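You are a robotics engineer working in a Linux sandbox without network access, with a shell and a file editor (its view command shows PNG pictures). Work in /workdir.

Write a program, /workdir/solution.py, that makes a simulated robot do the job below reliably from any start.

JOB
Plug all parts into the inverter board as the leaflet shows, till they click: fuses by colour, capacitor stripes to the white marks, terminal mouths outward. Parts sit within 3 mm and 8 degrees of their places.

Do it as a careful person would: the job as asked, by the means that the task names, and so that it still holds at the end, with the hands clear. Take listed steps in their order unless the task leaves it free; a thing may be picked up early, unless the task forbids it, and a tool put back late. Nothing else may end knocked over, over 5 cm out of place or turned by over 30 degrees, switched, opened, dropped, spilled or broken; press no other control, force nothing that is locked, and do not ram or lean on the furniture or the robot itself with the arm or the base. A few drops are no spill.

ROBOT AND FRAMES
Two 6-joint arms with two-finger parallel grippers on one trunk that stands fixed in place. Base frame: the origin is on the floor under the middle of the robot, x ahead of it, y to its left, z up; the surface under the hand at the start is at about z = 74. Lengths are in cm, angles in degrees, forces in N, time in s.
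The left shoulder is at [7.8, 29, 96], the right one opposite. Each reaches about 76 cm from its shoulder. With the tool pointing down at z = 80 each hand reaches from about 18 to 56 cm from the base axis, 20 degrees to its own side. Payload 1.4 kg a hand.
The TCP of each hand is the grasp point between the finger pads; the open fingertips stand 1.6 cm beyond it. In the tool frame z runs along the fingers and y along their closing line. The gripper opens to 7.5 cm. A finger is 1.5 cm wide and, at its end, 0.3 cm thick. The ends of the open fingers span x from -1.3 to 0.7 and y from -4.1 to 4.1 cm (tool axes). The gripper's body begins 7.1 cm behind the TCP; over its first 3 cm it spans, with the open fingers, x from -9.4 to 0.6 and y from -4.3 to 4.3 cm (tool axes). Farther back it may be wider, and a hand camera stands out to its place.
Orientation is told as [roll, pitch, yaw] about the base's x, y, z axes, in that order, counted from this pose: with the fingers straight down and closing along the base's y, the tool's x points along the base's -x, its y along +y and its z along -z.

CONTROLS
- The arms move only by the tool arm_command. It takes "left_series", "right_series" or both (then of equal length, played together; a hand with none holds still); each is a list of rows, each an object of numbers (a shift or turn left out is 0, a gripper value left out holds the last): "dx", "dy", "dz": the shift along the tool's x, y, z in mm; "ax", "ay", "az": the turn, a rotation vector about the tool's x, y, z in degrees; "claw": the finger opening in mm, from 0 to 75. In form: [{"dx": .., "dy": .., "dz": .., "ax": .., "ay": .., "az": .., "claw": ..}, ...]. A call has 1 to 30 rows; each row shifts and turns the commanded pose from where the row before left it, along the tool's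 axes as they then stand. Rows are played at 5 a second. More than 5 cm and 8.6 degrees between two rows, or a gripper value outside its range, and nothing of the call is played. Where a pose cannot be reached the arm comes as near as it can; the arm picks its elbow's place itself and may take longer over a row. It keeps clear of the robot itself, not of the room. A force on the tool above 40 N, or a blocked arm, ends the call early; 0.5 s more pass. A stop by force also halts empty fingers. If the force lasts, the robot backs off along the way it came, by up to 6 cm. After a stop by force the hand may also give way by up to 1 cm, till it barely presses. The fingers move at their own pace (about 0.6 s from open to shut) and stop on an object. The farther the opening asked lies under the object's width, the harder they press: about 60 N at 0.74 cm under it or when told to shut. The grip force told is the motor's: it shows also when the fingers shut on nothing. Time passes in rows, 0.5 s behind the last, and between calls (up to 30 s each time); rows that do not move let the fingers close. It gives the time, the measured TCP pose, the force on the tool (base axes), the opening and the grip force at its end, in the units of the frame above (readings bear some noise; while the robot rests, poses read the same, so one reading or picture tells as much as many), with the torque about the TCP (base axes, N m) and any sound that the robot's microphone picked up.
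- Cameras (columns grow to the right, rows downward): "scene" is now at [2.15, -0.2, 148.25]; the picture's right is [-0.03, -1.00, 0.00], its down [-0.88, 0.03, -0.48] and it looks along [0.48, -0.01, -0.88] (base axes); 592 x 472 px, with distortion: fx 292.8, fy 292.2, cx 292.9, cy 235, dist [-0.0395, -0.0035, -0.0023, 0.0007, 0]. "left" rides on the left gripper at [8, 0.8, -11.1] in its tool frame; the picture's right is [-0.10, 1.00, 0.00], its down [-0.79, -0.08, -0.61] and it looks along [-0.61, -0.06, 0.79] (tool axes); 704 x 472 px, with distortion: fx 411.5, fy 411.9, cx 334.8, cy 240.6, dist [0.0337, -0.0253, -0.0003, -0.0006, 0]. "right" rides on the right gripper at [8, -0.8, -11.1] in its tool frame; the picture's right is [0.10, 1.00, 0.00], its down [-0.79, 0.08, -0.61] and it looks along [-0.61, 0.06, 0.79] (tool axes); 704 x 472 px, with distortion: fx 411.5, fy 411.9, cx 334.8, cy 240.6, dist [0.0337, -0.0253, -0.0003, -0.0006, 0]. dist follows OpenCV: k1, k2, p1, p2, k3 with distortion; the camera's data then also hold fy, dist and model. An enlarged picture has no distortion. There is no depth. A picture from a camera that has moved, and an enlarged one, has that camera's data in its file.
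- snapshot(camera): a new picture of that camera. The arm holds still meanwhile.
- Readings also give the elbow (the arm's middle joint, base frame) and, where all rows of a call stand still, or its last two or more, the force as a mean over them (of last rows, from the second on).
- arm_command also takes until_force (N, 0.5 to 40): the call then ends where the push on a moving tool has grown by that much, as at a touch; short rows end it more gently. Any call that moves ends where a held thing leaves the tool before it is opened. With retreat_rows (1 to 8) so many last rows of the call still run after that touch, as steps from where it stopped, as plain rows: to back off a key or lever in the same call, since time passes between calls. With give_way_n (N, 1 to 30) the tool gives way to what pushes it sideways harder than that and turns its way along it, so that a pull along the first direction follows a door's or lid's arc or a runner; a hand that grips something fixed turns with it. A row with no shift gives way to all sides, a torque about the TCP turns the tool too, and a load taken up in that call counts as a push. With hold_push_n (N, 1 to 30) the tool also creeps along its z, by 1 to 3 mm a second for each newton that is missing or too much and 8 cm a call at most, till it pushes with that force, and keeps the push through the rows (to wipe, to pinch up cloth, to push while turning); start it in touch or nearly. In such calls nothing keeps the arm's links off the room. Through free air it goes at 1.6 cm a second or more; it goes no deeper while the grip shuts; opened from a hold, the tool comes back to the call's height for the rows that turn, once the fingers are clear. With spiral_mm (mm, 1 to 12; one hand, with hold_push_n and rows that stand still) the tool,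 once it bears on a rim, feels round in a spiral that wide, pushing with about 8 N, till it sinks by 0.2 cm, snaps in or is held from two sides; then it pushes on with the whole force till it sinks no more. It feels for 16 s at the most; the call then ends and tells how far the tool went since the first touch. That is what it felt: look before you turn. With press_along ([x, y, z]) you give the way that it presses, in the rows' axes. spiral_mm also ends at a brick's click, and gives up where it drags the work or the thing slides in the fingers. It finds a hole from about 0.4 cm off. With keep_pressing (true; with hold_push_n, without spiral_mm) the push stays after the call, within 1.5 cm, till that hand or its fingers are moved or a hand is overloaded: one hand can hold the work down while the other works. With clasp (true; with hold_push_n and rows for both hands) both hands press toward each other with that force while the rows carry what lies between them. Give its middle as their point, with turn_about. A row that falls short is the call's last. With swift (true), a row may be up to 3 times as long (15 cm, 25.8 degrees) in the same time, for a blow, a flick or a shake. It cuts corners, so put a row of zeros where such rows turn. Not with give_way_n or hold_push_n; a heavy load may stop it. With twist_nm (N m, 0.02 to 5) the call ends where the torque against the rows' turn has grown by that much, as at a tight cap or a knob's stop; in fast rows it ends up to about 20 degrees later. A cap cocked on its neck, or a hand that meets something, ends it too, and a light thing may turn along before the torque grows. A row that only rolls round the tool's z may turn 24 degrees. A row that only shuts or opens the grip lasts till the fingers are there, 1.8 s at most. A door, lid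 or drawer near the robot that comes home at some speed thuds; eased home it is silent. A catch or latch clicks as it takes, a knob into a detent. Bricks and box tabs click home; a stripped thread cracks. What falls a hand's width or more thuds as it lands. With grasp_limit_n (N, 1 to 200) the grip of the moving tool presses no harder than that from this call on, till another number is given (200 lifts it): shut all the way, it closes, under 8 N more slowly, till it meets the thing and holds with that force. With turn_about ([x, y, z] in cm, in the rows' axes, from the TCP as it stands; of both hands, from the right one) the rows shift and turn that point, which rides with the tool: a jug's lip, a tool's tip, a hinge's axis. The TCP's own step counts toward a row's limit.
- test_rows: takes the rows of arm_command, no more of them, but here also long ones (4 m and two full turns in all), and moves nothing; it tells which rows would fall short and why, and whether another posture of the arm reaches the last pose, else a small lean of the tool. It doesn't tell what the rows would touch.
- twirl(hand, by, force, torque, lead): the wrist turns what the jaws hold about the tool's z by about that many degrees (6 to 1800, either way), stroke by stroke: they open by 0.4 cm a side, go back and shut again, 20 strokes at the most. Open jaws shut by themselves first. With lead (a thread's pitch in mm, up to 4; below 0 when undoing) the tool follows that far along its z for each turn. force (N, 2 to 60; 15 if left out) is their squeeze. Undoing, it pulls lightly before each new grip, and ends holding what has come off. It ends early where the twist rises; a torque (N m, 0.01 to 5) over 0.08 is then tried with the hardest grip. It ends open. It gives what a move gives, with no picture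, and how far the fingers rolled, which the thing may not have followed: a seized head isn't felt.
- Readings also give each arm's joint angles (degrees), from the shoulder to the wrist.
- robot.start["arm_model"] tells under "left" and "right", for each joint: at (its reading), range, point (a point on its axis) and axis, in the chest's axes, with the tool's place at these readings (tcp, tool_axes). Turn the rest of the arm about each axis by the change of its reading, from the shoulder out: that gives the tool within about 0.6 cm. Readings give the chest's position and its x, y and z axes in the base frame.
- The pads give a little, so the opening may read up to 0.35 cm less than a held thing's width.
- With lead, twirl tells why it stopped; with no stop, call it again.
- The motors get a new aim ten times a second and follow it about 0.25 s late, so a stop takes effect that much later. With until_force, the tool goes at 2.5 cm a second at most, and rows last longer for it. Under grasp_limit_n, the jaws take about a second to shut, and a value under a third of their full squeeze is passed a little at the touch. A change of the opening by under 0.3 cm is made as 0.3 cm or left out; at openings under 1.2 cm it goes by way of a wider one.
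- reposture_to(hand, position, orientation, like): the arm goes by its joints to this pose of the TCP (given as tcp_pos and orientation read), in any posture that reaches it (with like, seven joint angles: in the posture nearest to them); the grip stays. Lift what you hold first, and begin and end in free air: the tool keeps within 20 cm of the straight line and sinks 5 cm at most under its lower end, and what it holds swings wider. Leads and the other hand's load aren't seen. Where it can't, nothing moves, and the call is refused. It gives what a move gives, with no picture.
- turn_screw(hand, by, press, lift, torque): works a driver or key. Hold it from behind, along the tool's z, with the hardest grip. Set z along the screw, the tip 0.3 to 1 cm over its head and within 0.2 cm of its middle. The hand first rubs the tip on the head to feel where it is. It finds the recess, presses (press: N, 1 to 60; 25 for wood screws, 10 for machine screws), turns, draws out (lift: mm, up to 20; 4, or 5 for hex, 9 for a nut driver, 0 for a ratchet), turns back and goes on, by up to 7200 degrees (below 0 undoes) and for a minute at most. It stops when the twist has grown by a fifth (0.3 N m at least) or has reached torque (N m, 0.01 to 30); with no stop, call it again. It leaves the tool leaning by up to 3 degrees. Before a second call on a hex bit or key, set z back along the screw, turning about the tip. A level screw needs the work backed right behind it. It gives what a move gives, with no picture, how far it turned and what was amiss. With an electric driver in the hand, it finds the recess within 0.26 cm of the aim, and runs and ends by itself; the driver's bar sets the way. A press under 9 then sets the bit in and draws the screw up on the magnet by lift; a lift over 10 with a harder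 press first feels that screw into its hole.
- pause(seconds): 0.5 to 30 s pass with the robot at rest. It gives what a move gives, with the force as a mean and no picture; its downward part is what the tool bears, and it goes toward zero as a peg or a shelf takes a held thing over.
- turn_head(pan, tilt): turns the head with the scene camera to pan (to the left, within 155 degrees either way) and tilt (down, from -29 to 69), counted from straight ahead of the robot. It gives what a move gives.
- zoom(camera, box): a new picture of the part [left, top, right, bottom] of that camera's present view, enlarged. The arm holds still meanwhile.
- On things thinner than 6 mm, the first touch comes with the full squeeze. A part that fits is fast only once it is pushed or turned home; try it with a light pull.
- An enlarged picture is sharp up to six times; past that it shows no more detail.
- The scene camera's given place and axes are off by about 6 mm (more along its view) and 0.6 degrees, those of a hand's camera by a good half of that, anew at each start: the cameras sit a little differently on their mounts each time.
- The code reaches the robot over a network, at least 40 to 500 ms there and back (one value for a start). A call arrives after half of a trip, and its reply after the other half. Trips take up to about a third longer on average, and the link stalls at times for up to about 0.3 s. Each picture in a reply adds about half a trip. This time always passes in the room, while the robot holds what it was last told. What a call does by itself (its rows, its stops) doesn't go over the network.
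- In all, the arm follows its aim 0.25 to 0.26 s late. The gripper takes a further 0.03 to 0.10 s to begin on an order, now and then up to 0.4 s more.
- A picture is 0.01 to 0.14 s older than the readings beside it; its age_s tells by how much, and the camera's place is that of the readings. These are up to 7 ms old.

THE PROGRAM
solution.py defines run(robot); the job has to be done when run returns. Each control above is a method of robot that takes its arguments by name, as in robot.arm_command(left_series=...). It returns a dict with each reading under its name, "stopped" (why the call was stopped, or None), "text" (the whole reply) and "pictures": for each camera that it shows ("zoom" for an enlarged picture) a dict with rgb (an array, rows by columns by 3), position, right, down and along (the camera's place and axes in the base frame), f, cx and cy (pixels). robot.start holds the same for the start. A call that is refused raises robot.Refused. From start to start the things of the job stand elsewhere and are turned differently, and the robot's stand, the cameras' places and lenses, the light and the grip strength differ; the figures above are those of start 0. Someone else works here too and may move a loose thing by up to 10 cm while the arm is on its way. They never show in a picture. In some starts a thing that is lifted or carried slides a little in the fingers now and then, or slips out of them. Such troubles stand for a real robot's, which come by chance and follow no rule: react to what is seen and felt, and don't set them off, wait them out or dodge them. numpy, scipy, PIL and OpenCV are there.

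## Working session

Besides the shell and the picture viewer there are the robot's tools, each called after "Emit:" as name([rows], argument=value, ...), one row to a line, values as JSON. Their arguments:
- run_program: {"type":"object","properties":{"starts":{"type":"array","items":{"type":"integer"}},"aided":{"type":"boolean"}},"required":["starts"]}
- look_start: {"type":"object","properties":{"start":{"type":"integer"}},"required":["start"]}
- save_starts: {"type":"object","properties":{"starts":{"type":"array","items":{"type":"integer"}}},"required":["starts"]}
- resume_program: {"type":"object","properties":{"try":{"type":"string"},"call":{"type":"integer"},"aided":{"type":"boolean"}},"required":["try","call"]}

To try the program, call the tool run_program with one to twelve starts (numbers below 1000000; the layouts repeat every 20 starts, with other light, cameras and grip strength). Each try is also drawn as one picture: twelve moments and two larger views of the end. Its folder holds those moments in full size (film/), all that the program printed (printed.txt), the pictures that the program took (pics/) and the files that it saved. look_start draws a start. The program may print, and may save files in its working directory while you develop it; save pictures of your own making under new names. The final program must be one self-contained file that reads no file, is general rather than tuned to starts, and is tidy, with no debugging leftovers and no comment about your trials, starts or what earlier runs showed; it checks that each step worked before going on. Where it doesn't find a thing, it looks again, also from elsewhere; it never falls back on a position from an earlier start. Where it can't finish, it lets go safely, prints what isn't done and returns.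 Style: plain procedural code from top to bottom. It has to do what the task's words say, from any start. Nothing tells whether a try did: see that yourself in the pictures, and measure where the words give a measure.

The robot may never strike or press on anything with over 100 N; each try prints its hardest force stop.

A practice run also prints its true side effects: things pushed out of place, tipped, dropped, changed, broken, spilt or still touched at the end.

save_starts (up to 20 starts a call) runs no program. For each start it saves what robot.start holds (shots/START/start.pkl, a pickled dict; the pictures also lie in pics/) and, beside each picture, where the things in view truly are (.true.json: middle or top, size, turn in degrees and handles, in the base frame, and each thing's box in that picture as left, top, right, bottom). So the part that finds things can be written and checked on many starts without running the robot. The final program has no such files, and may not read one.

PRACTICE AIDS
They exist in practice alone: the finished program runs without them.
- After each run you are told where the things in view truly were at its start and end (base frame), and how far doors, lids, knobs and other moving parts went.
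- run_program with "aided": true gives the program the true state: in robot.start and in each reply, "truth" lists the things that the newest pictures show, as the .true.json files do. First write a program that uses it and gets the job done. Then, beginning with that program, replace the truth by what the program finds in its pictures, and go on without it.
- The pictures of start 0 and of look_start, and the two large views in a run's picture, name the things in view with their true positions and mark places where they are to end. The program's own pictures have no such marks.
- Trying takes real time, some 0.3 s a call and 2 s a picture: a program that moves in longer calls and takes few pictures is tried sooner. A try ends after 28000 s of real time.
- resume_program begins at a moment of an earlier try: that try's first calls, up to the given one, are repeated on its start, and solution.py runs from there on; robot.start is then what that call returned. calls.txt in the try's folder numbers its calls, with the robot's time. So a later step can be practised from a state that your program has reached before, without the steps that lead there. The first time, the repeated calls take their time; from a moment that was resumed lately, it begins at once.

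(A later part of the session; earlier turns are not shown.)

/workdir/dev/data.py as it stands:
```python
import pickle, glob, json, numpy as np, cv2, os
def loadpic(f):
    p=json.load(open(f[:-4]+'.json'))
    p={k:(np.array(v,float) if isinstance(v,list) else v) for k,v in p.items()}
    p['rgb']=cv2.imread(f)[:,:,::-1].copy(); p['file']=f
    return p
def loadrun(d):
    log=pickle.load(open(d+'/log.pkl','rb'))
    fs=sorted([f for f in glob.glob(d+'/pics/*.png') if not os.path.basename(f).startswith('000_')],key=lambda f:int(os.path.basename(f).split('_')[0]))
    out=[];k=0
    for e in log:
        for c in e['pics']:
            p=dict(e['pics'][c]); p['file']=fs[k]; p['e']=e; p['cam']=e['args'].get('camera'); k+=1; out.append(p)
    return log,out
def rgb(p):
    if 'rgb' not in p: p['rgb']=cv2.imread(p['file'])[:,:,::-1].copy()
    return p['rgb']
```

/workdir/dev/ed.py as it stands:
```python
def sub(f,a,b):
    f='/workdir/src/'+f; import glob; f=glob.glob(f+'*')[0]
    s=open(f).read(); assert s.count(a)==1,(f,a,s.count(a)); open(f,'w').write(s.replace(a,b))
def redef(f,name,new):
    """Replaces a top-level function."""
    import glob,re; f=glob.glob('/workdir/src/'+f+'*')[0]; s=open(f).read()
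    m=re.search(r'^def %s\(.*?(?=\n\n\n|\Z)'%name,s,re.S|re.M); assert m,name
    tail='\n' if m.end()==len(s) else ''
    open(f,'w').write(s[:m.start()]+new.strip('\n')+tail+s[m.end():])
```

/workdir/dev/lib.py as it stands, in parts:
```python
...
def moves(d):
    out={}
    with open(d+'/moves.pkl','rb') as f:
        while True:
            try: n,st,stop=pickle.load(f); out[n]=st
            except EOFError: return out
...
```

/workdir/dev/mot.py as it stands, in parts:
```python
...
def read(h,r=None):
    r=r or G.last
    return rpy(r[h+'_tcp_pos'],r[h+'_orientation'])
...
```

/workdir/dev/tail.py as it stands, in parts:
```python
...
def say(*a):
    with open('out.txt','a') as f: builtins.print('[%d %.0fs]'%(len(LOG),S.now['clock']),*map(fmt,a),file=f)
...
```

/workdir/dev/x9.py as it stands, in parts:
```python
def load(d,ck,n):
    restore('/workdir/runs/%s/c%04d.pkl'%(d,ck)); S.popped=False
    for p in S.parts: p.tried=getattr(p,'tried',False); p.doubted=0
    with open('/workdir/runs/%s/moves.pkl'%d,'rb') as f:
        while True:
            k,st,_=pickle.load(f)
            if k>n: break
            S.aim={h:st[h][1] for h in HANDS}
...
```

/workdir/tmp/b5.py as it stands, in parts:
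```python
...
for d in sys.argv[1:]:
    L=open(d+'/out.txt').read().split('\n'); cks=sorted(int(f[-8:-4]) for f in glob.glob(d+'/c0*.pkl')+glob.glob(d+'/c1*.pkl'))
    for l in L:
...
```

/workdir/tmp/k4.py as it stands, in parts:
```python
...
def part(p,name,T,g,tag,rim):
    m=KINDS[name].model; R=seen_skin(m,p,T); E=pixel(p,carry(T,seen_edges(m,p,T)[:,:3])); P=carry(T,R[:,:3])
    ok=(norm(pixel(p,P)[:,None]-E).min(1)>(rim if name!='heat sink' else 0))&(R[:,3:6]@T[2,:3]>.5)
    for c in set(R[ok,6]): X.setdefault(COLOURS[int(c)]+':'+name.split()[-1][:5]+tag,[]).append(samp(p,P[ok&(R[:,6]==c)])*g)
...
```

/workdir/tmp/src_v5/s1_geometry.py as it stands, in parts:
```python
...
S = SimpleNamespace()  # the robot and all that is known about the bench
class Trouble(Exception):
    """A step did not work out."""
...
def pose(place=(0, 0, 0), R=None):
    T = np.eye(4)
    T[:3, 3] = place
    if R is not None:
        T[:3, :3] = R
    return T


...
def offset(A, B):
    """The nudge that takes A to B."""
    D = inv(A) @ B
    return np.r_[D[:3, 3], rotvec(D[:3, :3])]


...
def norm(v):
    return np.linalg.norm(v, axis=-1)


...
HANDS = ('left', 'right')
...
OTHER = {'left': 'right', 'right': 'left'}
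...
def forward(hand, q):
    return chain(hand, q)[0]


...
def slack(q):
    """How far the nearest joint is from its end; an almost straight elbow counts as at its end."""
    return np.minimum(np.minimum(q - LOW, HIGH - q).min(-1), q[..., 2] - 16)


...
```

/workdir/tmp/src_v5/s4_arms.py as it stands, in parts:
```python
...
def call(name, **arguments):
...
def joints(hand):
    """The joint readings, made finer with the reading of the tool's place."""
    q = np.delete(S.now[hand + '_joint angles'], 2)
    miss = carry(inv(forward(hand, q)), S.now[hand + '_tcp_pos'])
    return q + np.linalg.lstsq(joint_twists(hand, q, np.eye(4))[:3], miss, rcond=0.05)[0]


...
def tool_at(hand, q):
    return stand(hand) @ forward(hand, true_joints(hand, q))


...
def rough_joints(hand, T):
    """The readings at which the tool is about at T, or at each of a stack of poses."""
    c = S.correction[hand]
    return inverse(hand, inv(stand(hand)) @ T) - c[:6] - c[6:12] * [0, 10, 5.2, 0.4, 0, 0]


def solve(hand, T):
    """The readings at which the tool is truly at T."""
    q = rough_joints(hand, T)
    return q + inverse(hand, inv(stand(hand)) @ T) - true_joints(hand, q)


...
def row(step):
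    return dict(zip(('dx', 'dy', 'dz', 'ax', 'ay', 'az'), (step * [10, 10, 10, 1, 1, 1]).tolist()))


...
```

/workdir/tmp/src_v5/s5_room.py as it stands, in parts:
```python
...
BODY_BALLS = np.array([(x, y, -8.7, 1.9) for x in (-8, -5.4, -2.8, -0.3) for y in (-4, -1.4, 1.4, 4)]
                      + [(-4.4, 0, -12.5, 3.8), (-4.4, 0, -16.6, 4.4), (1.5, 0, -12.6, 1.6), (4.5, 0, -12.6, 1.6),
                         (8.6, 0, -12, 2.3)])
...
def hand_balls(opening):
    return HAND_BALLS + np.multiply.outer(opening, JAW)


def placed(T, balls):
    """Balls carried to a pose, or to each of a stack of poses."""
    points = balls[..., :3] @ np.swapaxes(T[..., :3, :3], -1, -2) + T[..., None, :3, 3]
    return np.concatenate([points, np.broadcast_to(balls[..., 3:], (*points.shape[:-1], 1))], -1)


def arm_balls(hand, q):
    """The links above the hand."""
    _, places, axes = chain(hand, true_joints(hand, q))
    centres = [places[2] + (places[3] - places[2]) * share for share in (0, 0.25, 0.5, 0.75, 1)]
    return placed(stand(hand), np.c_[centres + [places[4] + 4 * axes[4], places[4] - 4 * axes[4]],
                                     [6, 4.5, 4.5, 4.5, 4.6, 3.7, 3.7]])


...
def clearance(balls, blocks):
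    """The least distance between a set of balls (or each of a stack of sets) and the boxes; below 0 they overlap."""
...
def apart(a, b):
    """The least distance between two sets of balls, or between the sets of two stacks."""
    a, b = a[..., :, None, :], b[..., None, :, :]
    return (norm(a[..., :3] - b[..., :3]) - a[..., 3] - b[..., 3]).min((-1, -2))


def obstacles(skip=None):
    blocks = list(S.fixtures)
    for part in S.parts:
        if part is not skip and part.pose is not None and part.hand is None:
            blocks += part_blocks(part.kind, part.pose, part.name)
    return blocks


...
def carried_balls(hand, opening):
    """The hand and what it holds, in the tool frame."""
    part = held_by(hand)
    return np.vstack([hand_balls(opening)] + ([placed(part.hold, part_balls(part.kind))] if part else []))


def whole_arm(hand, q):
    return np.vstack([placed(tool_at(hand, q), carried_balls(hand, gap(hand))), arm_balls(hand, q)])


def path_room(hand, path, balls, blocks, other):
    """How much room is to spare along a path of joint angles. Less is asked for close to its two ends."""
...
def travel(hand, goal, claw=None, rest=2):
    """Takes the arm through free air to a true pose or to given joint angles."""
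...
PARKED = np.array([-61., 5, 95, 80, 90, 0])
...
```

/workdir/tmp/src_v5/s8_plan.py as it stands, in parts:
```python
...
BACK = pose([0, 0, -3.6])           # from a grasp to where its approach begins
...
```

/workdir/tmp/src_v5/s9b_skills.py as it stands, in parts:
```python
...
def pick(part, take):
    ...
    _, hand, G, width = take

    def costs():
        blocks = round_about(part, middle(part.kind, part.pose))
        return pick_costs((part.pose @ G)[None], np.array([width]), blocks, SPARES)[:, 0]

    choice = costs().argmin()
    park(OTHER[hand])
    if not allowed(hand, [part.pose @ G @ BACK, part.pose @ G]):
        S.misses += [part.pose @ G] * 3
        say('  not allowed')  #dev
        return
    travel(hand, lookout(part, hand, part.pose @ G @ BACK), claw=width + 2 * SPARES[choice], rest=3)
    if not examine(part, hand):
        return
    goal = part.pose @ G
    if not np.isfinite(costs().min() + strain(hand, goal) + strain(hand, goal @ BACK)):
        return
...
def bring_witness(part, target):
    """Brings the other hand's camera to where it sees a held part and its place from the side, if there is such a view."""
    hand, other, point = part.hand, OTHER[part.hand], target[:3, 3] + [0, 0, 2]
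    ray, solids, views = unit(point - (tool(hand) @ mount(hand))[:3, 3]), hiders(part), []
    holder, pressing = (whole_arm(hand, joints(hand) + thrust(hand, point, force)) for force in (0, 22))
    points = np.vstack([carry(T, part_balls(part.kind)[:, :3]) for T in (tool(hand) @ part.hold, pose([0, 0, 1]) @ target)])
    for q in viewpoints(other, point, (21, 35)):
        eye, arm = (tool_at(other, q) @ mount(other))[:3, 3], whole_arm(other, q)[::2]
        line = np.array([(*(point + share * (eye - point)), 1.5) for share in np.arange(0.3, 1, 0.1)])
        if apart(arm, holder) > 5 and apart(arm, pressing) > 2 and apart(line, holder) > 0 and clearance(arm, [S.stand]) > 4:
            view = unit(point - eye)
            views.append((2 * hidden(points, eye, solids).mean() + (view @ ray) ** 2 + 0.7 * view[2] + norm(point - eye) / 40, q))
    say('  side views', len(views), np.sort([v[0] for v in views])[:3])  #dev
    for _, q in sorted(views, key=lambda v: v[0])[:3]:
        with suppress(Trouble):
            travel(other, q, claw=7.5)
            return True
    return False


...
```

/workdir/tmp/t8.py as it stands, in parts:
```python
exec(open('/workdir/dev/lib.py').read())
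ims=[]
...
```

```bash
cd /workdir && cat src/s4_arms.py
```

```text
# ---------------------------------------------------------------- readings and calibration
# Each arm has 24 corrections: joint offsets, joint give under load, a nudge of its base and one of its camera.

CORRECTION_MEAN = np.r_[np.zeros(6), 0, 0.05, 0.02, 0.27, 0.15, 0, np.zeros(12)]
CORRECTION_SIGMA = np.r_[0.7, 0.5, 0.5, 2.5, 1.8, 1.5, 0.01, 0.04, 0.04, 0.12, 0.2, 0.01,
                         1.2, 0.7, 0.7, 0.4, 0.5, 0.5, 0.3, 0.3, 0.3, 0.25, 0.25, 0.25]
BACKLASH = np.array([0.17, 0.07, 0.02, 0.05, 0.05, 0.06])
STIFFNESS = np.array([80, 80, 80, 10, 10, 10])  # N m per radian


def call(name, **arguments):
    try:
        reply = getattr(S.robot, name)(**arguments)
    except S.robot.Refused as refusal:
        raise Trouble('%s was refused: %s' % (name, refusal))
    if 'left_tcp_pos' in reply:
        S.now = reply
    for sound in re.findall(r'\b(snap|pop)\b', ' '.join(re.findall('heard:.*', reply['text']))):
        S.clicked = sound == 'snap'
        S.popped |= sound == 'pop'
    return reply


def read_tool(hand):
    R = Rotation.from_euler('xyz', S.now[hand + '_orientation'], degrees=True).as_matrix()
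    return pose(S.now[hand + '_tcp_pos'], R @ DOWN)


def gap(hand):
    return S.now[hand + '_finger_gap']


def joints(hand):
    """The joint readings, made finer with the reading of the tool's place."""
    q = np.delete(S.now[hand + '_joint angles'], 2)
    miss = carry(inv(forward(hand, q)), S.now[hand + '_tcp_pos'])
    return q + np.linalg.lstsq(joint_twists(hand, q, np.eye(4))[:3], miss, rcond=0.05)[0]


def loads(hand, q):
    """The torque (N m) that the arm's weight puts on each joint."""
    tool, places, axes = chain(hand, q)
    centres = np.vstack([(places[1:4] + places[2:5]) / 2, places[4], carry(tool, [-3.5, 0, -9])])
    weights = np.array([0.128, 0.098, 0.044, 0.039, 0.078]) * (np.arange(1, 6) >= np.arange(6)[:, None])
    arms = ((centres - places[:, None]) * weights[..., None]).sum(1)
    return arms[:, 0] * axes[:, 1] - arms[:, 1] * axes[:, 0]


def stand(hand):
    shoulder = pose([6, 30 * SIDE[hand], 96])
    return nudge(shoulder, S.correction[hand][12:18]) @ inv(shoulder)


def mount(hand):
    return nudge(S.mount[hand], S.correction[hand][18:])


def true_joints(hand, q):
    return q + S.correction[hand][:6] + S.correction[hand][6:12] * loads(hand, q)


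def settled_joints(hand):
    """The joint readings, less the play that the last motion has taken up."""
    q = joints(hand)
    return q - BACKLASH * S.way[hand]


def tool_at(hand, q):
    return stand(hand) @ forward(hand, true_joints(hand, q))


def tool(hand):
    """Where the tool truly is."""
    return tool_at(hand, settled_joints(hand))


def rough_joints(hand, T):
    """The readings at which the tool is about at T, or at each of a stack of poses."""
    c = S.correction[hand]
    return inverse(hand, inv(stand(hand)) @ T) - c[:6] - c[6:12] * [0, 10, 5.2, 0.4, 0, 0]


def solve(hand, T):
    """The readings at which the tool is truly at T."""
    q = rough_joints(hand, T)
    return q + inverse(hand, inv(stand(hand)) @ T) - true_joints(hand, q)


def weigh(information, shift, angle):
    """A whitening matrix for a fit, with a floor under its errors."""
    spread = inv(information + 1e-4 * np.eye(6)) + np.diag([shift ** 2] * 3 + [angle ** 2] * 3)
    return np.linalg.cholesky(inv(spread)).T


def calibrate(hand):
    """Fits the arm's corrections to all sightings of the board and of the hand's own fingers."""
    for _ in range(3):
        c = S.correction[hand]
        A, b = [np.diag(1 / CORRECTION_SIGMA)], [(CORRECTION_MEAN - c) / CORRECTION_SIGMA]
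        for q, seen, white in S.sightings[hand] + S.finger_sightings[hand]:
            frame = mount(hand) @ seen
            J = np.zeros((6, 24))
            J[:, 18:] = lever(seen)
            if q is None:
                miss = offset(frame, np.eye(4))
            else:
                miss = offset(tool_at(hand, q) @ frame, S.board)
                J[:, :6] = joint_twists(hand, true_joints(hand, q), frame)
                J[:, 6:12] = J[:, :6] * loads(hand, q)
                J[:, 12:18] = lever(inv(pose([6, 30 * SIDE[hand], 96])) @ S.board)
            trust = 1 if _ == 0 else 1 / np.sqrt(1 + norm(white @ miss) ** 2 / 25)
            A.append(trust * white @ J)
            b.append(trust * white @ miss)
        S.correction[hand] = c + np.linalg.lstsq(np.vstack(A), np.concatenate(b), rcond=None)[0]


def lever(T):
    """How a frame that lies at T in another is nudged by a nudge of that other (6 x 6)."""
    R = T[:3, :3]
    return np.block([[R.T, (np.radians(np.cross(np.eye(3), T[:3, 3])) @ R).T], [np.zeros((3, 3)), R.T]])


# ---------------------------------------------------------------- pictures

def given_pose(pic):
    U, _, V = np.linalg.svd(np.c_[pic['right'], pic['down'], pic['along']])
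    return pose(pic['position'], U @ V)


def hiders(skip=None):
    """The hands, the fixtures and the parts that are held or seated, as solids in the world."""
    solids = [s for hand in HANDS for s in moved(hand_solids(gap(hand)), tool(hand), 0.06)]
    names = ('stand', 'holder') + ('base', 'board', 'socket') * (skip is not BOARD)
    solids += [planes(carry(T, box(*(2 * half - 0.1)))) for T, half, name in S.fixtures if name in names]
    for part in S.parts:
        if (part.seated or part.hand) and part is not skip:
            T = tool(part.hand) @ part.hold if part.hand else part.pose
            solids += moved([planes(box(*part.kind.size[:2], (0, part.kind.size[2])))], T, 0.08)
    return solids


def dress(pic, camera, skip):
    pic = dict(pic, camera=camera, hiders=hiders(skip))
    pic['pose'] = S.scene_fix @ given_pose(pic) if camera == 'scene' else tool(camera) @ mount(camera)
    return pic


def snapshot(camera, skip=None):
    pic = dress(call('snapshot', camera=camera)['pictures'][camera], camera, skip)
    S.lens[camera] = pic
    return pic


def zoom(camera, point, times, skip=None):
    """An enlarged picture round a point of the world."""
    whole = dict(S.lens[camera])
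    if camera != 'scene':
        whole['pose'] = tool(camera) @ mount(camera)
    size = np.array(whole['rgb'].shape[1::-1])
    corner = np.clip(pixel(whole, point) - size / times / 2, 0, size - size / times)
    reply = call('zoom', camera=camera, box=[int(v) for v in (*corner, *(corner + size / times))])
    return dress(reply['pictures']['zoom'], camera, skip)


# ---------------------------------------------------------------- moving
# S.aim holds the commanded joints. Friction keeps each joint behind its aim, as a rule by S.lag and just now by S.trail,
# so fine moves aim that far ahead.

def row(step):
    return dict(zip(('dx', 'dy', 'dz', 'ax', 'ay', 'az'), (step * [10, 10, 10, 1, 1, 1]).tolist()))


def rows_to(hand, aims):
    """Rows that take the commanded pose through the given joint angles."""
    rows, q, A = [], S.aim[hand], forward(hand, S.aim[hand])
    for aim in aims:
        for count in itertools.count(1):
            poses = [A] + [forward(hand, q + (aim - q) * (k + 1) / count) for k in range(count)]
            steps = np.array([offset(a, b) for a, b in zip(poses, poses[1:])])
            if norm(steps[:, :3]).max() < 4 and norm(steps[:, 3:]).max() < 8.4:
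                break
        rows += [row(step) for step in steps]
        q, A = aim, poses[-1]
    return rows


def play(hand, aims, claw=None, rest=1, hardest_grip=200):
    """Plays a path of commanded joint angles."""
    aims = [np.clip(aim, LOW + 0.3, HIGH - 0.3) for aim in aims]
    rows = rows_to(hand, aims) + [{'dx': 0.} for _ in range(rest)]
    if claw is not None:
        rows[0]['claw'] = float(np.clip(10 * claw, 0, 75))
    before = joints(hand)
    if aims:
        S.aim[hand], S.trail[hand] = aims[-1], np.zeros(6)
    for first in range(0, len(rows), 30):
        reply = call('arm_command', grasp_limit_n=hardest_grip, **{hand + '_series': rows[first:first + 30]})
        S.adrift[hand] |= 'out of reach' in reply['text']
        if reply['stopped']:
            for each in HANDS:
                S.aim[each], S.adrift[each] = joints(each), True
            raise Trouble('the %s arm was stopped: %s' % (hand, reply['stopped']))
    q = joints(hand)
    ahead = S.aim[hand] - q
    S.way[hand] = np.where(abs(q - before) > 0.15, np.sign(np.where(abs(ahead) > 0.2, ahead, q - before)), S.way[hand])


def anchor(hand):
    """Makes the commanded pose a known one again. The hand has to be in free air."""
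    q = np.clip(joints(hand), LOW + 1, HIGH - 1)
    T = forward(hand, q)
    angles = Rotation.from_matrix(T[:3, :3] @ DOWN).as_euler('xyz', degrees=True)
    with suppress(Trouble):
        call('reposture_to', hand=hand, position=T[:3, 3].tolist(), orientation=angles.tolist(),
             like=np.insert(q, 2, 0).tolist())
        S.adrift[hand] = False
    S.aim[hand] = q


def leading(hand, path):
    """Aims that make the joints follow a path of wanted angles in spite of their friction."""
    path = np.vstack([settled_joints(hand), path])
    way = np.sign(path[-1] - path[0]) * (abs(path[-1] - path[0]) > 0.12)
    lag = np.where(way > 0, *S.lag[hand])
    lag += 0.8 * (S.trail[hand] * way > 0) * (abs(S.trail[hand]) - lag)
    return list(path + np.where(way == 0, S.way[hand] * BACKLASH, way * (lag + BACKLASH)))


def learn_lag(hand, motion):
    """Notes how far the joints trail their aims after they have turned by so much in free air."""
    q = joints(hand)
    trail = np.clip(S.aim[hand] - q, -2.2, 2.2)
    S.trail[hand] = trail * (abs(motion) > 0.4) * (trail * motion > 0)
    for side, known in zip((1, -1), S.lag[hand]):
        known += 0.2 * (q[2] > 55) * (S.trail[hand] * side > 0) * np.clip(abs(trail) - known, -0.5, 0.5)


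def thrust(hand, point, force):
    """How far the aims have to lead the soft joints to press straight down on a point with that force."""
    arms = np.degrees(joint_twists(hand, joints(hand), inv(tool(hand)) @ pose(point))[2]) / 100
    return np.degrees(-force * arms / STIFFNESS)


def glide(hand, goal, speed=2.5, learn=False, rest=2):
    """Moves the tool in a straight line to a true pose, at so many cm a second."""
    start, before = tool(hand), joints(hand)
    step = offset(start, goal)
    swing = abs(solve(hand, goal) - before)[:3].max()
    count = int(max(norm(step[:3]) * 5 / speed, norm(step[3:]) / speed, swing * 1.8 / speed, 1.5) + 0.5)
    play(hand, leading(hand, [solve(hand, between(start, goal, (k + 1) / count)) for k in range(count)]), rest=rest)
    if learn:
        learn_lag(hand, joints(hand) - before)


def set_down(hand, tip, point):
    """Lowers a point of the tool frame on to a point just below it and lets it bear there lightly.

    The wrist steers, in small steps, while the other joints rest in their friction. Then the shoulder alone goes down.
    """
    shoulder_lag = max(S.trail[hand][1], S.lag[hand][0, 1])
    for steps_left in range(9, -1, -1):
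        q, T, step = joints(hand), tool(hand) @ pose(tip), np.zeros(6)
        J = T[:3, :3] @ joint_twists(hand, q, pose(tip))[:3]
        step[[1, 3, 4]] = np.linalg.solve(J[:, [1, 3, 4]], point - T[:3, 3])
        aim = q + (S.lag[hand][0] - S.lag[hand][1]) / 2
        if norm(J[:2, 3:] @ step[3:]) < 0.11 - 0.006 * steps_left or not steps_left:
            break
        way = np.sign(step) * (abs(step) > 0.09) * [0, 0, 0, 1, 1, 0]
        lead = way * (np.where(way > 0, *S.lag[hand]) + BACKLASH * (1 - way * S.way[hand]))
        aim = np.where(way == 0, aim, q + step + lead)
        play(hand, [(S.aim[hand] + aim) / 2, aim])
    say('   steered', 9 - steps_left, norm(J[:2, 3:] @ step[3:]), 'q3', q[2])  #dev
    down, push = (q + step + shoulder_lag + 0.6 - aim) * np.eye(6)[1], thrust(hand, point, 4)
    play(hand, [aim + down * share for share in (0.5, 0.7, 0.85, 1, 1)] + [aim + down + push * share for share in (0.5, 1)])


def grip(hand, opening):
    play(hand, [], claw=opening, rest=3)
```

```bash
cd /workdir && cat src/s5_room.py; ls runs/032_start15/pics | sed -n '1,200p' | tail -22 | tr '\n' ' '; sed -n '174,190p' runs/032_start15/calls.txt | cut -c1-200
```

```text
# ---------------------------------------------------------------- keeping clear of things
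# An obstacle is a box: (pose of its middle, half sizes, name). A hand is a set of balls: rows of place and radius.

def block(T, *spans, name=''):
    corners = box(*spans)
    return T @ pose(corners.mean(0)), np.ptp(corners, axis=0) / 2, name


STAND = ((-20, 16.4), 84, (80.2, 86.4))  # the robot's stand reaches over the bench
UNKNOWN = block(np.eye(4), (0, 200), 400, (0, TABLE_Z + 6), name='all that may stand on the bench')


def part_blocks(part_kind, T, name=''):
    size = part_kind.size
    ends = part_kind.model.corners[part_kind.model.corners[:, 2] < -0.1]
    return [block(T, size[0], size[1], (0, size[2]), name=name),
            block(T, *zip(ends.min(0)[:2], ends.max(0)[:2]), (-part_kind.pin, 0), name=name)]


def finger_balls():
    """One finger, measured from the edge of the gap."""
    balls = []
    table = np.array([(z, *x, *y) for z, x, y in FINGER[::-1]])
    for z in (1.5, 1.0, 0.4, -0.3, -1.33, -2.4, -3.6, -5.2, -7.1):
        back, front, inner, outer = (np.interp(z, table[:, 0], column) for column in table[:, 1:].T)
        for x in np.linspace(back, front, 3 if z > 0 else 4 if z > -3 else 5):
            balls += [(x, y, z, 0.035 * (1.5 - z)) for y in (inner, outer)]
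    return np.array(balls)


FINGER_BALLS = finger_balls()
BODY_BALLS = np.array([(x, y, -8.7, 1.9) for x in (-8, -5.4, -2.8, -0.3) for y in (-4, -1.4, 1.4, 4)]
                      + [(-4.4, 0, -12.5, 3.8), (-4.4, 0, -16.6, 4.4), (1.5, 0, -12.6, 1.6), (4.5, 0, -12.6, 1.6),
                         (8.6, 0, -12, 2.3)])
HAND_BALLS = np.vstack([FINGER_BALLS, FINGER_BALLS * [1, -1, 1, 1], BODY_BALLS])
JAW = np.repeat([0.5, -0.5, 0], [len(FINGER_BALLS), len(FINGER_BALLS), len(BODY_BALLS)])[:, None] * [0, 1, 0, 0]


def hand_balls(opening):
    return HAND_BALLS + np.multiply.outer(opening, JAW)


def placed(T, balls):
    """Balls carried to a pose, or to each of a stack of poses."""
    points = balls[..., :3] @ np.swapaxes(T[..., :3, :3], -1, -2) + T[..., None, :3, 3]
    return np.concatenate([points, np.broadcast_to(balls[..., 3:], (*points.shape[:-1], 1))], -1)


def arm_balls(hand, q):
    """The links above the hand."""
    _, places, axes = chain(hand, true_joints(hand, q))
    centres = [places[2] + (places[3] - places[2]) * share for share in (0, 0.25, 0.5, 0.75, 1)]
    return placed(stand(hand), np.c_[centres + [places[4] + 4 * axes[4], places[4] - 4 * axes[4]],
                                     [6, 4.5, 4.5, 4.5, 4.6, 3.7, 3.7]])


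def part_balls(part_kind):
    """Points all over a part, in its own frame."""
    (w, t, h), pin = part_kind.size, part_kind.pin
    points = itertools.product(np.linspace(-w / 2, w / 2, 3), (-t / 2, 0, t / 2), (0, h / 2, h))
    tips = part_kind.model.corners[part_kind.model.corners[:, 2] < 0.01 - pin]
    points = np.vstack([list(points), box(*zip(tips.min(0)[:2], tips.max(0)[:2]), (-pin,))])
    return np.c_[points, np.zeros(len(points))]


def clearance(balls, blocks):
    """The least distance between a set of balls (or each of a stack of sets) and the boxes; below 0 they overlap."""
    balls = balls.astype(np.float32)
    frames, halves = (np.array([b[k] for b in blocks], np.float32) for k in (0, 1))
    x, y, z = (abs(balls[..., :3] @ frames[:, :3, k].T - (frames[:, :3, k] * frames[:, :3, 3]).sum(1)) - halves[:, k]
               for k in range(3))
    outside = np.sqrt(np.maximum(x, 0) ** 2 + np.maximum(y, 0) ** 2 + np.maximum(z, 0) ** 2)
    return (outside + np.minimum(np.maximum(np.maximum(x, y), z), 0) - balls[..., 3:]).min((-1, -2))


def near(blocks, point, distance):
    return [b for b in blocks if clearance(np.r_[point, 0][None], [b]) < distance]


def apart(a, b):
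    """The least distance between two sets of balls, or between the sets of two stacks."""
    a, b = a[..., :, None, :], b[..., None, :, :]
    return (norm(a[..., :3] - b[..., :3]) - a[..., 3] - b[..., 3]).min((-1, -2))


def obstacles(skip=None):
    blocks = list(S.fixtures)
    for part in S.parts:
        if part is not skip and part.pose is not None and part.hand is None:
            blocks += part_blocks(part.kind, part.pose, part.name)
    return blocks


def held_by(hand):
    return next((part for part in S.parts if part.hand == hand), None)


def carried_balls(hand, opening):
    """The hand and what it holds, in the tool frame."""
    part = held_by(hand)
    return np.vstack([hand_balls(opening)] + ([placed(part.hold, part_balls(part.kind))] if part else []))


def whole_arm(hand, q):
    return np.vstack([placed(tool_at(hand, q), carried_balls(hand, gap(hand))), arm_balls(hand, q)])


def path_room(hand, path, balls, blocks, other):
    """How much room is to spare along a path of joint angles. Less is asked for close to its two ends."""
    samples = [path[0]]
    for a, b in zip(path, path[1:]):
        count = int((abs(b - a) * [1, 1, 0.8, 0.5, 0.4, 0.3]).max() / 2.5) + 1
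        samples += [a + (b - a) * (k + 1) / count for k in range(count)]
    ends, least = [tool_at(hand, path[0]), tool_at(hand, path[-1])], 99.
    for q in samples[1:-1]:
        T = tool_at(hand, q)
        away = min(norm(T[:3, 3] - end[:3, 3]) + 0.1 * norm(offset(end, T)[3:]) for end in ends)
        all_balls = np.vstack([placed(T, balls), arm_balls(hand, q)])
        room = min(clearance(all_balls, blocks), apart(all_balls[::2], other) - 0.5)
        least = min(least, room - min(0.3 + 0.3 * away, 2.2))
        if least < -1:
            break
    return least


def route(hand, goal, opening):
    """A path of joint angles to the goal that keeps clear of everything: straight, or by one or two waypoints."""
    start, other = joints(hand), whole_arm(OTHER[hand], joints(OTHER[hand]))
    balls, blocks = carried_balls(hand, opening), obstacles()
    rng = np.random.default_rng(0)

    def raised(q, height):
        return rough_joints(hand, pose([0, 0, height]) @ tool_at(hand, q))

    paths = [[]]
    for height in (2, 4, 7, 11):
        paths += [[raised((start + goal) / 2, height)], [raised(start, height)], [raised(goal, height)],
                  [raised(start, height), raised(goal, height)]]
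    for spread in np.linspace(0.2, 1.5, 150):
        shift = rng.normal(size=6) * [15, 15, 20, 30, 25, 40] * spread + np.array([0, -12, 5, 0, 0, 0]) * spread
        paths.append([start + (goal - start) * share + shift for share in ((0.5,), (0.1, 0.9))[rng.integers(2)]])
    best = (-99, None)
    for vias in paths:
        if all(slack(q) > 1.5 for q in vias):
            room = path_room(hand, [start] + vias + [goal], balls, blocks, other)
            best = max(best, (room, vias), key=lambda b: b[0])
            if room > 0:
                break
    if best[0] < -0.9:
        raise Trouble('no clear way for the %s arm' % hand)
    return best[1] + [goal]


def allowed(hand, poses):
    """Whether the arm's own guard lets it reach these poses so close to the stand."""
    if clearance(placed(np.array(poses), hand_balls(7.5)), [S.stand]).min() > 3:
        return True
    aims = [S.aim[hand], (S.aim[hand] + solve(hand, poses[0])) / 2] + [solve(hand, T) for T in poses]
    rows = [row(offset(forward(hand, a), forward(hand, b))) for a, b in zip(aims, aims[1:])]
    return "robot's body" not in call('test_rows', **{hand + '_series': rows})['text']


def travel(hand, goal, claw=None, rest=2):
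    """Takes the arm through free air to a true pose or to given joint angles."""
    if S.adrift[hand]:
        anchor(hand)
    goal = solve(hand, goal) if np.ndim(goal) == 2 else np.array(goal, float)
    if slack(goal) < -1:
        raise Trouble('the %s arm does not reach that far' % hand)
    path = route(hand, goal, max(gap(hand), claw or 0))
    last = goal - ([joints(hand)] + path)[-2]
    way = np.clip(last / 1.5, -1, 1)
    path[-1] = goal + way * np.where(way > 0, *S.lag[hand])
    slow = path[-1] - last * min(0.5, 2.5 / max(abs(last).max(), 0.1))
    play(hand, path[:-1] + [slow, path[-1]], claw, rest)
    if rest and abs(joints(hand) - goal).max() > 4:
        S.adrift[hand] = True
        raise Trouble('the %s arm did not arrive' % hand)
    if rest > 2:
        learn_lag(hand, last)


PARKED = np.array([-61., 5, 95, 80, 90, 0])


def park(hand, claw=None):
    if abs(joints(hand) - PARKED).max() > 5:
        travel(hand, PARKED, claw, rest=0)
317_zoom.json 317_zoom.png 322_zoom.json 322_zoom.png 353_zoom.json 353_zoom.png 358_zoom.json 358_zoom.png 363_zoom.json 363_zoom.png 368_zoom.json 368_zoom.png 374_zoom.json 374_zoom.png 379_zoom.json 379_zoom.png 384_zoom.json 384_zoom.png 389_zoom.json 389_zoom.png 394_zoom.json 394_zoom.png 174 398.0 s arm_command
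175 408.8 s arm_command
176 409.6 s arm_command
177 409.7 s snapshot
178 410.0 s zoom
179 412.1 s arm_command
180 413.3 s arm_command
181 414.5 s arm_command
182 415.7 s arm_command
183 416.9 s arm_command
184 418.1 s arm_command
185 419.3 s arm_command
186 421.1 s arm_command
187 421.2 s snapshot
188 421.7 s zoom
189 423.1 s arm_command
190 427.8 s arm_command
```

View /workdir/runs/032_start15/film.png

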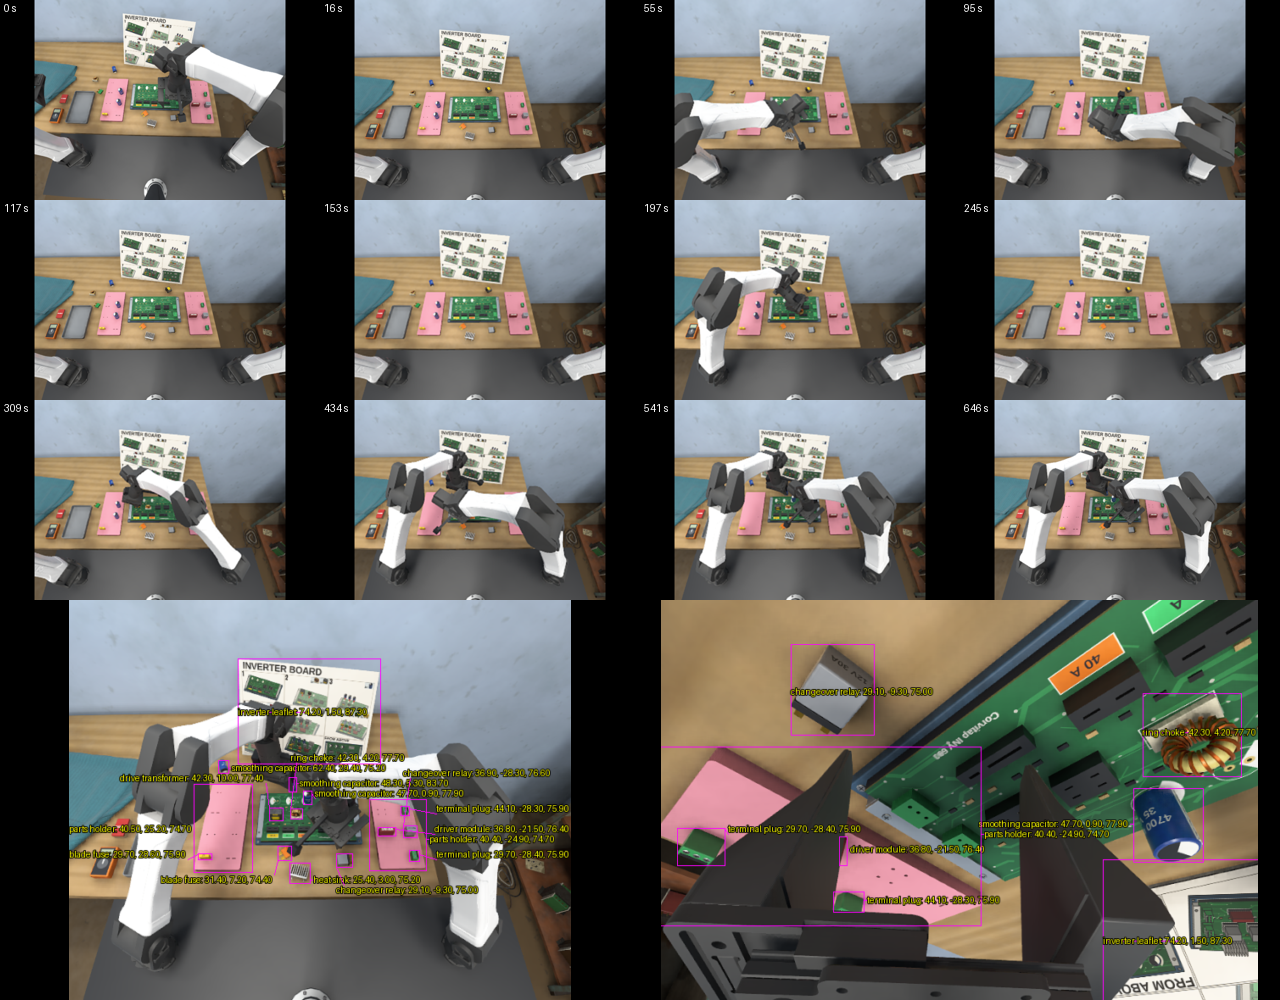

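```bash
cd /workdir && export OMP_NUM_THREADS=1; grep -h "out of reach" runs/0[23]*/out.txt | sed 's/.*(row[s]* [0-9, -]*: //; s/; short.*//' | sort | uniq -c | sort -rn | head; grep -c "other arm" runs/0[23]*/out.txt | grep -v ":0"; cat dev/lib.py | head -40; grep -n "def viewpoints" -A22 src/s6_setup.py; sed -n '1,60p' runs/032_start15/calls.txt | grep test_rows | head -2
```

```text
     69 the arm would meet the other arm
      3 the arm would meet the robot's body
      1 joint 4 at its end (1 is at the shoulder)
runs/028_start10/out.txt:1
runs/028_start6/out.txt:1
runs/032_start15/out.txt:68
import sys,glob,pickle,json,os
sys.path.insert(0,'/workdir/dev')
exec(''.join(open(f).read() for f in sorted(glob.glob('/workdir/src/s*.py'))))
from data import *
np.set_printoptions(precision=2,suppress=True,linewidth=200)
_t=open('/workdir/dev/tail.py').read(); exec(_t[_t.index('def overlay'):])
def named(truth):
    out=[];n=0
    for q in truth:
        if q['name'] in TN:
            name=TN[q['name']]
            if 'fuse' in name: name=('yellow','green','orange')[n]+' fuse'; n+=1
            out.append((name,truth_pose(q)))
    return out
def shot_truth(s):
    d=json.load(open(glob.glob('/workdir/shots/%d/pics/*scene.true.json'%(s%20))[0])); return d if isinstance(d,list) else d['things']
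def runpics(d):
    out=[]
    ps=sorted(glob.glob(d+'/p[0-9]*.pkl'),key=lambda f:int(os.path.basename(f)[1:-4]))
    fs=sorted([f for f in glob.glob(d+'/pics/*.png') if not os.path.basename(f).startswith('000_')],key=lambda f:int(os.path.basename(f).split('_')[0]))
    if len(fs)==len(ps)+1: del fs[3]
    byn={int(os.path.basename(f).split('_')[0]):f for f in fs}
    for f,g in zip(ps,fs):
        n=int(os.path.basename(f)[1:-4]); t=pickle.load(open(f,'rb')); p=t[0]; p['file']=g; p['n']=n; p['tools'],p['parts'],p['board']=t[1:4]; out.append(p)
    return out
def moves(d):
    out={}
    with open(d+'/moves.pkl','rb') as f:
        while True:
            try: n,st,stop=pickle.load(f); out[n]=st
            except EOFError: return out
import functools
@functools.lru_cache(None)
def pic_files(d):
    ps=sorted(glob.glob(d+'/p[0-9]*.pkl')); fs=sorted([f for f in glob.glob(d+'/pics/*.png') if not os.path.basename(f).startswith('000_')],key=lambda f:int(os.path.basename(f).split('_')[0]))
    js=[json.load(open(f[:-4]+'.json')) for f in fs]; out={}; i=0
    for f in ps:
        p=pickle.load(open(f,'rb'))[0]
        for k in range(i,len(fs)):
            j=js[k]
77:def viewpoints(hand, point, distances):
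78-    """Postures in which the hand's camera looks at the place round a point."""
79-    rng, views = np.random.default_rng(1), []
80-    blocks, balls = obstacles(), hand_balls(7.5)
81-    for _ in range(4000):
82-        R = rot([*rng.uniform(-38, 38, 2), 0]) @ rot([0, 0, rng.uniform(-180, 180)]) @ DOWN
83-        aim = carry(mount(hand), np.array([0, -0.2, 1]) * rng.uniform(*distances))
84-        T = pose(point + rng.uniform(-1, 1, 3) * [3, 6, 0] - R @ aim, R)
85-        q = rough_joints(hand, T)
86-        if slack(q) > 6 and clearance(placed(T, balls), blocks) > 3.5:
87-            views.append(q)
88-    return np.array(views)
89-
90-
91-def board_views(hand):
92-    """Postures, as unlike each other as may be, from which the hand's camera sees the board."""
93-    views = viewpoints(hand, carry(S.board, [0, -1, 0]), (19, 27))
94-    scale = np.array([2, 1.5, 1, 1, 1.3, 0.5])
95-    chosen = [views[norm((views - [30, 30, 85, 60, 90, 0]) * scale).argmin()]]
96-    while len(chosen) < 7:
97-        chosen.append(views[norm((views[:, None] - chosen) * scale).min(1).argmax()])
98-    return chosen[:1] + sorted(chosen[1:], key=lambda q: q[5])
99-
```

```bash
cd /workdir && cat dev/x9.py | head -40; cat tmp/c2.py
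```

```text
def load(d,ck,n):
    restore('/workdir/runs/%s/c%04d.pkl'%(d,ck)); S.popped=False
    for p in S.parts: p.tried=getattr(p,'tried',False); p.doubted=0
    with open('/workdir/runs/%s/moves.pkl'%d,'rb') as f:
        while True:
            k,st,_=pickle.load(f)
            if k>n: break
            S.aim={h:st[h][1] for h in HANDS}
def tr(name):
    return [np.array(t['centre']+[t['yaw'],t['tilt']]) for t in getattr(S,'truth',[]) if name in t['name']]
def run(robot):
    S.robot,S.now=robot,robot.start; load('023_start7',298,298); S.lens['scene']=snapshot('scene')
    for name in ('heat sink','relay','driver','green fuse','heat sink'):
        part=max((p for p in loose_parts() if p.name==name),key=lambda p:p.pose[0,3]); before=middle(part.kind,part.pose)
        try: drag(part)
        except Trouble as t: print(t)
        survey({name}); print(name,fmt(before),fmt(middle(part.kind,part.pose)),fmt(part.pose[2,:3]))
    print(*[l for l in open('out.txt') if 'DRAG' in l or 'dragging' in l or 'text' in l])
import pickle,sys,numpy as np
np.set_printoptions(precision=2,suppress=True,linewidth=200)
d,h,a,b=sys.argv[1],sys.argv[2],int(sys.argv[3]),int(sys.argv[4])
f=open(d+'/moves.pkl','rb'); pq=None
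F=lambda v:' '.join('%5.1f'%x for x in v)
while True:
    try: n,st,stop=pickle.load(f)
    except EOFError: break
    q,aim,g,Fo=st[h]
    if a<=n<=b: print(n,'q',F(q),'| dq',F(q-pq),'| aim-q',F(aim-q),'| F',np.round(Fo).astype(int),'STOP' if stop else '')
    pq=q
```

```bash
cd /workdir && export OMP_NUM_THREADS=1; grep -B3 -A2 "other arm" runs/028_start10/out.txt runs/028_start6/out.txt | cut -c1-230; cat > tmp/t9.py <<'E'
exec(open('/workdir/dev/lib.py').read())
def rep(d,ck,ns):
    c=pickle.load(open(sorted(glob.glob(d+'/c0*.pkl'))[ck],'rb')); S.correction=c['correction']; S.mount=c['mount']
    M=moves(d)
    for n in ns:
        B={h:np.vstack([placed(tool_at(h,M[n][h][0]),BODY_BALLS),arm_balls(h,M[n][h][0])]) for h in HANDS}
        A={h:np.vstack([placed(forward(h,M[n][h][1]),BODY_BALLS),arm_balls(h,M[n][h][1])]) for h in HANDS}
        for X in (B,A):
            a,b=X['left'][:,None],X['right'][None]; D=norm(a[...,:3]-b[...,:3])-a[...,3]-b[...,3]
            print(n,round(D.min(),1),np.unravel_index(D.argmin(),D.shape),end=' | ')
        print()
print(len(BODY_BALLS))
rep('runs/032_start15',8,[175,176,179,185,198,202,224,225,227,228])
E
python3 tmp/t9.py
```

```text
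runs/028_start10/out.txt-[180 411s]  PRESS 12 place [-.18 .06 .69 .26 .52 .46] F=[ 1  2 17] False
runs/028_start10/out.txt-[182 415s] OPTIONS capacitor left direct 0.07 handover None limit 12.07
runs/028_start10/out.txt-[183 417s]   side views 77 [1.48 1.50 1.51]
runs/028_start10/out.txt:[184 428s]   text: right hand out of reach, approached as far as the arm can: row 17 (row 17: the arm would meet the other arm; short by 1.8 cm and 1.0 degrees)
runs/028_start10/out.txt-[189 435s]   held capacitor gap 2.30 [0.91 1.03] [0.92 1.03] [0.92 1.03] [0.71 .82] [0.62 .75] [0.92 1.03] [0.92 1.03] [0.90 1.02] [0.70 .82]
runs/028_start10/out.txt-[189 435s]      moved 1.03 [0.03 -.00 .06 .20 .49 -.79]
--
runs/028_start6/out.txt-[204 411s]  PRESS 12 place [0.12 .10 .65 .41 .45 .92] F=[ 1 -1 17] False
runs/028_start6/out.txt-[206 415s] OPTIONS capacitor left direct 2.19 handover None limit 12.90
runs/028_start6/out.txt-[207 416s]   side views 98 [1.46 1.53 1.54]
runs/028_start6/out.txt:[208 426s]   text: stopped in row 23 (left hand): the arm was blocked (arm near the other arm); the commanded pose is now the measured one
runs/028_start6/out.txt-[213 432s]   held capacitor gap 2.30 [0.85 .99] [0.85 .99] [0.85 .99] [0.69 .83] [0.77 .93] [0.85 .99] [0.85 .99] [0.76 .92] [0.69 .83]
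runs/028_start6/out.txt-[213 432s]      moved 0.99 [0.01 .04 -.01 -.24 .21 .16]
21
175 1.4 (np.int64(22), np.int64(27)) | 175 1.5 (np.int64(22), np.int64(27)) | 
176 1.4 (np.int64(22), np.int64(27)) | 176 1.0 (np.int64(22), np.int64(27)) | 
179 1.7 (np.int64(22), np.int64(27)) | 179 1.1 (np.int64(22), np.int64(27)) | 
185 1.4 (np.int64(21), np.int64(27)) | 185 -1.5 (np.int64(21), np.int64(27)) | 
198 2.9 (np.int64(22), np.int64(27)) | 198 1.4 (np.int64(22), np.int64(27)) | 
202 2.4 (np.int64(22), np.int64(27)) | 202 1.0 (np.int64(22), np.int64(27)) | 
224 2.5 (np.int64(20), np.int64(27)) | 224 46.1 (np.int64(21), np.int64(21)) | 
225 2.5 (np.int64(20), np.int64(27)) | 225 43.5 (np.int64(20), np.int64(21)) | 
227 2.5 (np.int64(20), np.int64(27)) | 227 43.5 (np.int64(20), np.int64(21)) | 
228 2.5 (np.int64(20), np.int64(27)) | 228 43.5 (np.int64(20), np.int64(21)) | 
```

```bash
cd /workdir && export OMP_NUM_THREADS=1 && grep -n "def begin" -A16 src/s6_setup.py && python3 - <<'E'
import sys; sys.path.insert(0,'/workdir/dev')
from ed import *
sub('s4',"""        S.adrift[hand] |= 'out of reach' in reply['text']
        if reply['stopped']:
            for each in HANDS:
                S.aim[each], S.adrift[each] = joints(each), True
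            raise Trouble('the %s arm was stopped: %s' % (hand, reply['stopped']))
""","""        if reply['stopped'] or 'out of reach' in reply['text']:
            for each in HANDS if reply['stopped'] else [hand]:
                S.aim[each], S.adrift[each] = joints(each), True
            raise Trouble('the %s arm was stopped: %s' % (hand, reply['stopped'] or 'out of reach'))
""")
sub('s5',"apart(all_balls[::2], other) - 0.5)","apart(all_balls, other) - 0.5)")
redef('s5','route','''
def allowed(hand, aims):
    """Whether the arm's own guard lets it follow a path of joint angles past the robot's body and the other arm."""
    path = np.vstack([S.aim[hand], *aims])
    path = np.linspace(path[:-1], path[1:], 24 // len(aims) + 1, axis=1)[:, 1:].reshape(-1, 6)
    poses = [forward(hand, q) for q in (S.aim[hand], *path)]
    rows = [row(offset(a, b)) for a, b in zip(poses, poses[1:])]
    with suppress(Trouble):
        return 'would meet' not in call('test_rows', **{hand + '_series': rows})['text']
    return True


def route(hand, goal, opening):
    """A path of joint angles to the goal that keeps clear of everything: straight, or by one or two waypoints."""
    start, other = joints(hand), whole_arm(OTHER[hand], joints(OTHER[hand]))
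    balls, blocks = carried_balls(hand, opening), obstacles()

    def raised(q, height):
        return rough_joints(hand, pose([0, 0, height]) @ tool_at(hand, q))

    paths = [[]]
    for height in (2, 4, 7, 11):
        paths += [[raised((start + goal) / 2, height)], [raised(start, height)], [raised(goal, height)],
                  [raised(start, height), raised(goal, height)]]
    for spread in np.linspace(0.2, 1.5, 150):
        shift = S.random.normal(size=6) * [15, 15, 20, 30, 25, 40] * spread + np.array([0, -12, 5, 0, 0, 0]) * spread
        paths.append([start + (goal - start) * share + shift for share in ((0.5,), (0.1, 0.9))[S.random.integers(2)]])
    best = (-0.9, None)
    for vias in paths:
        if all(slack(q) > 1.5 for q in vias):
            room = path_room(hand, [start] + vias + [goal], balls, blocks, other)
            if room > best[0] and not parked(OTHER[hand]) and not allowed(hand, vias + [goal]):
                say('  guard says no', hand, room)  #dev
                room = min(room - 0.8, -0.8)
            best = max(best, (room, vias), key=lambda b: b[0])
            if room > 0:
                break
    if best[1] is None:
        raise Trouble('no clear way for the %s arm' % hand)
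    return best[1] + [goal]
''')
import re,glob
f=glob.glob('/workdir/src/s5*')[0]; s=open(f).read()
a=s.index('def allowed(hand, poses)'); b=s.index('def travel(')
s=s[:a]+s[b:]
s=s.replace('''def park(hand, claw=None):
    if abs(joints(hand) - PARKED).max() > 5:
        travel(hand, PARKED, claw, rest=0)''','''def parked(hand):
    return abs(joints(hand) - PARKED).max() < 5


def park(hand):
    if not parked(hand):
        travel(hand, PARKED, rest=0)''')
open(f,'w').write(s)
sub('s9b',"""    if not allowed(hand, [part.pose @ G @ BACK, part.pose @ G]):
""","""    if clearance(placed(part.pose @ G @ np.array([BACK, np.eye(4)]), hand_balls(7.5)), [S.stand]).min() < 3 \\
            and not allowed(hand, [solve(hand, part.pose @ G @ BACK), solve(hand, part.pose @ G)]):
""")
sub('s9b',"whole_arm(other, q)[::2]","whole_arm(other, q)")
sub('s9b',"apart(arm, pressing) > 2 and","apart(arm, pressing) > 3 and")
E
grep -n "park(" src/*.py | grep claw; grep -n "default_rng" src/*.py
echo; grep -B6 -A4 "stopped" runs/032_start16/out.txt | grep -v "held\|moved" | cut -c1-220
```

```text
5:def begin(robot):
6-    S.robot, S.now = robot, robot.start
7-    S.correction = {hand: CORRECTION_MEAN.copy() for hand in HANDS}
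8-    S.mount = {hand: inv(read_tool(hand)) @ given_pose(robot.start['pictures'][hand]) for hand in HANDS}
9-    S.aim = {hand: joints(hand) for hand in HANDS}
10-    S.way = {hand: np.zeros(6) for hand in HANDS}
11-    S.lag = {hand: np.array([[0.4, 1.1, 0.8, 0.55, 0.7, 0.55], [0.4, 1.5, 1.1, 0.6, 0.7, 0.55]]) for hand in HANDS}
12-    S.trail = {hand: np.zeros(6) for hand in HANDS}
13-    S.adrift = {hand: True for hand in HANDS}
14-    S.sightings = {hand: [] for hand in HANDS}
15-    S.finger_sightings = {hand: [] for hand in HANDS}
16-    S.lens = {hand: dict(robot.start['pictures'][hand]) for hand in HANDS}
17-    S.scene_fix, S.balance = np.eye(4), {}
18-    S.stand = block(np.eye(4), *STAND, name='stand')
19-    S.fixtures = [UNKNOWN, S.stand]
20-    S.parts = [SimpleNamespace(name=name, kind=KINDS[name], pose=None, hand=None, hold=None, firm=False, seated=False,
21-                               laid=0, doubted=0, tried=False) for name, _ in itertools.chain(*STEPS)]
src/s2_models.py:30:    rng = np.random.default_rng(0)
src/s6_setup.py:79:    rng, views = np.random.default_rng(1), []

[161 439s]  ABOVE 0 aim [-.00 -.00] place [0.08 .16 1.71 .63 -.34 .17] seat [0.03 .08 -.03 .03 .04 -.12] lean 0.57 watched False
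[164 445s]    steered 3 0.06 q3 69.79
[165 447s]  LAND place [0.01 -.08 .61 .02 .40 .04] pin 0.70 F=[-2  2  7]
[167 450s]  PRESS 12 place [-.03 -.03 .39 -.05 .04 .15] F=[ 1  0 14] False
[168 452s]   text: heard: snap | stopped in row 3 (left hand): the force on the tool passed its limit at 40 N (the readings are from after the stop); the commanded pose is now the measured one
[168 452s]  PRESS 24 snap F=[-1  0  2]
[171 458s] ===== capacitor True took 44 real 733
[171 458s] FETCH capacitor left cost 0.44 at [38 26 77] lean 0.70 w 2.50
[174 464s]   examine capacitor 0.96 [0.07 .05 .02 .81 -.20 .29]
--
[182 482s]  ABOVE 0 aim [-.00 -.00] place [-.14 -.04 1.25 -.06 -.08 .02] seat [0.08 .03 -.02 .12 -.03 -.03] lean 1.22 watched False
[183 485s]    steered 1 0.05 q3 86.91
[184 487s]  LAND place [-.10 .03 .57 -.31 -.29 .19] pin 0.70 F=[-4  3  7]
[186 490s]  PRESS 12 place [-.02 .02 .43 -.14 -.11 .10] F=[ 0  0 15] False
[187 492s]   text: heard: snap | stopped in row 3 (left hand): the force on the tool passed its limit at 40 N (the readings are from after the stop); the commanded pose is now the measured one
[187 492s]  PRESS 24 snap F=[0 0 2]
[190 497s] ===== capacitor True took 40 real 783
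[190 497s] FETCH capacitor left cost 10.38 at [60 33 75] lean 19.92 w 2.50
[193 505s]   examine capacitor 1.15 [0.08 -.15 -.20 -.13 .09 .28]
```

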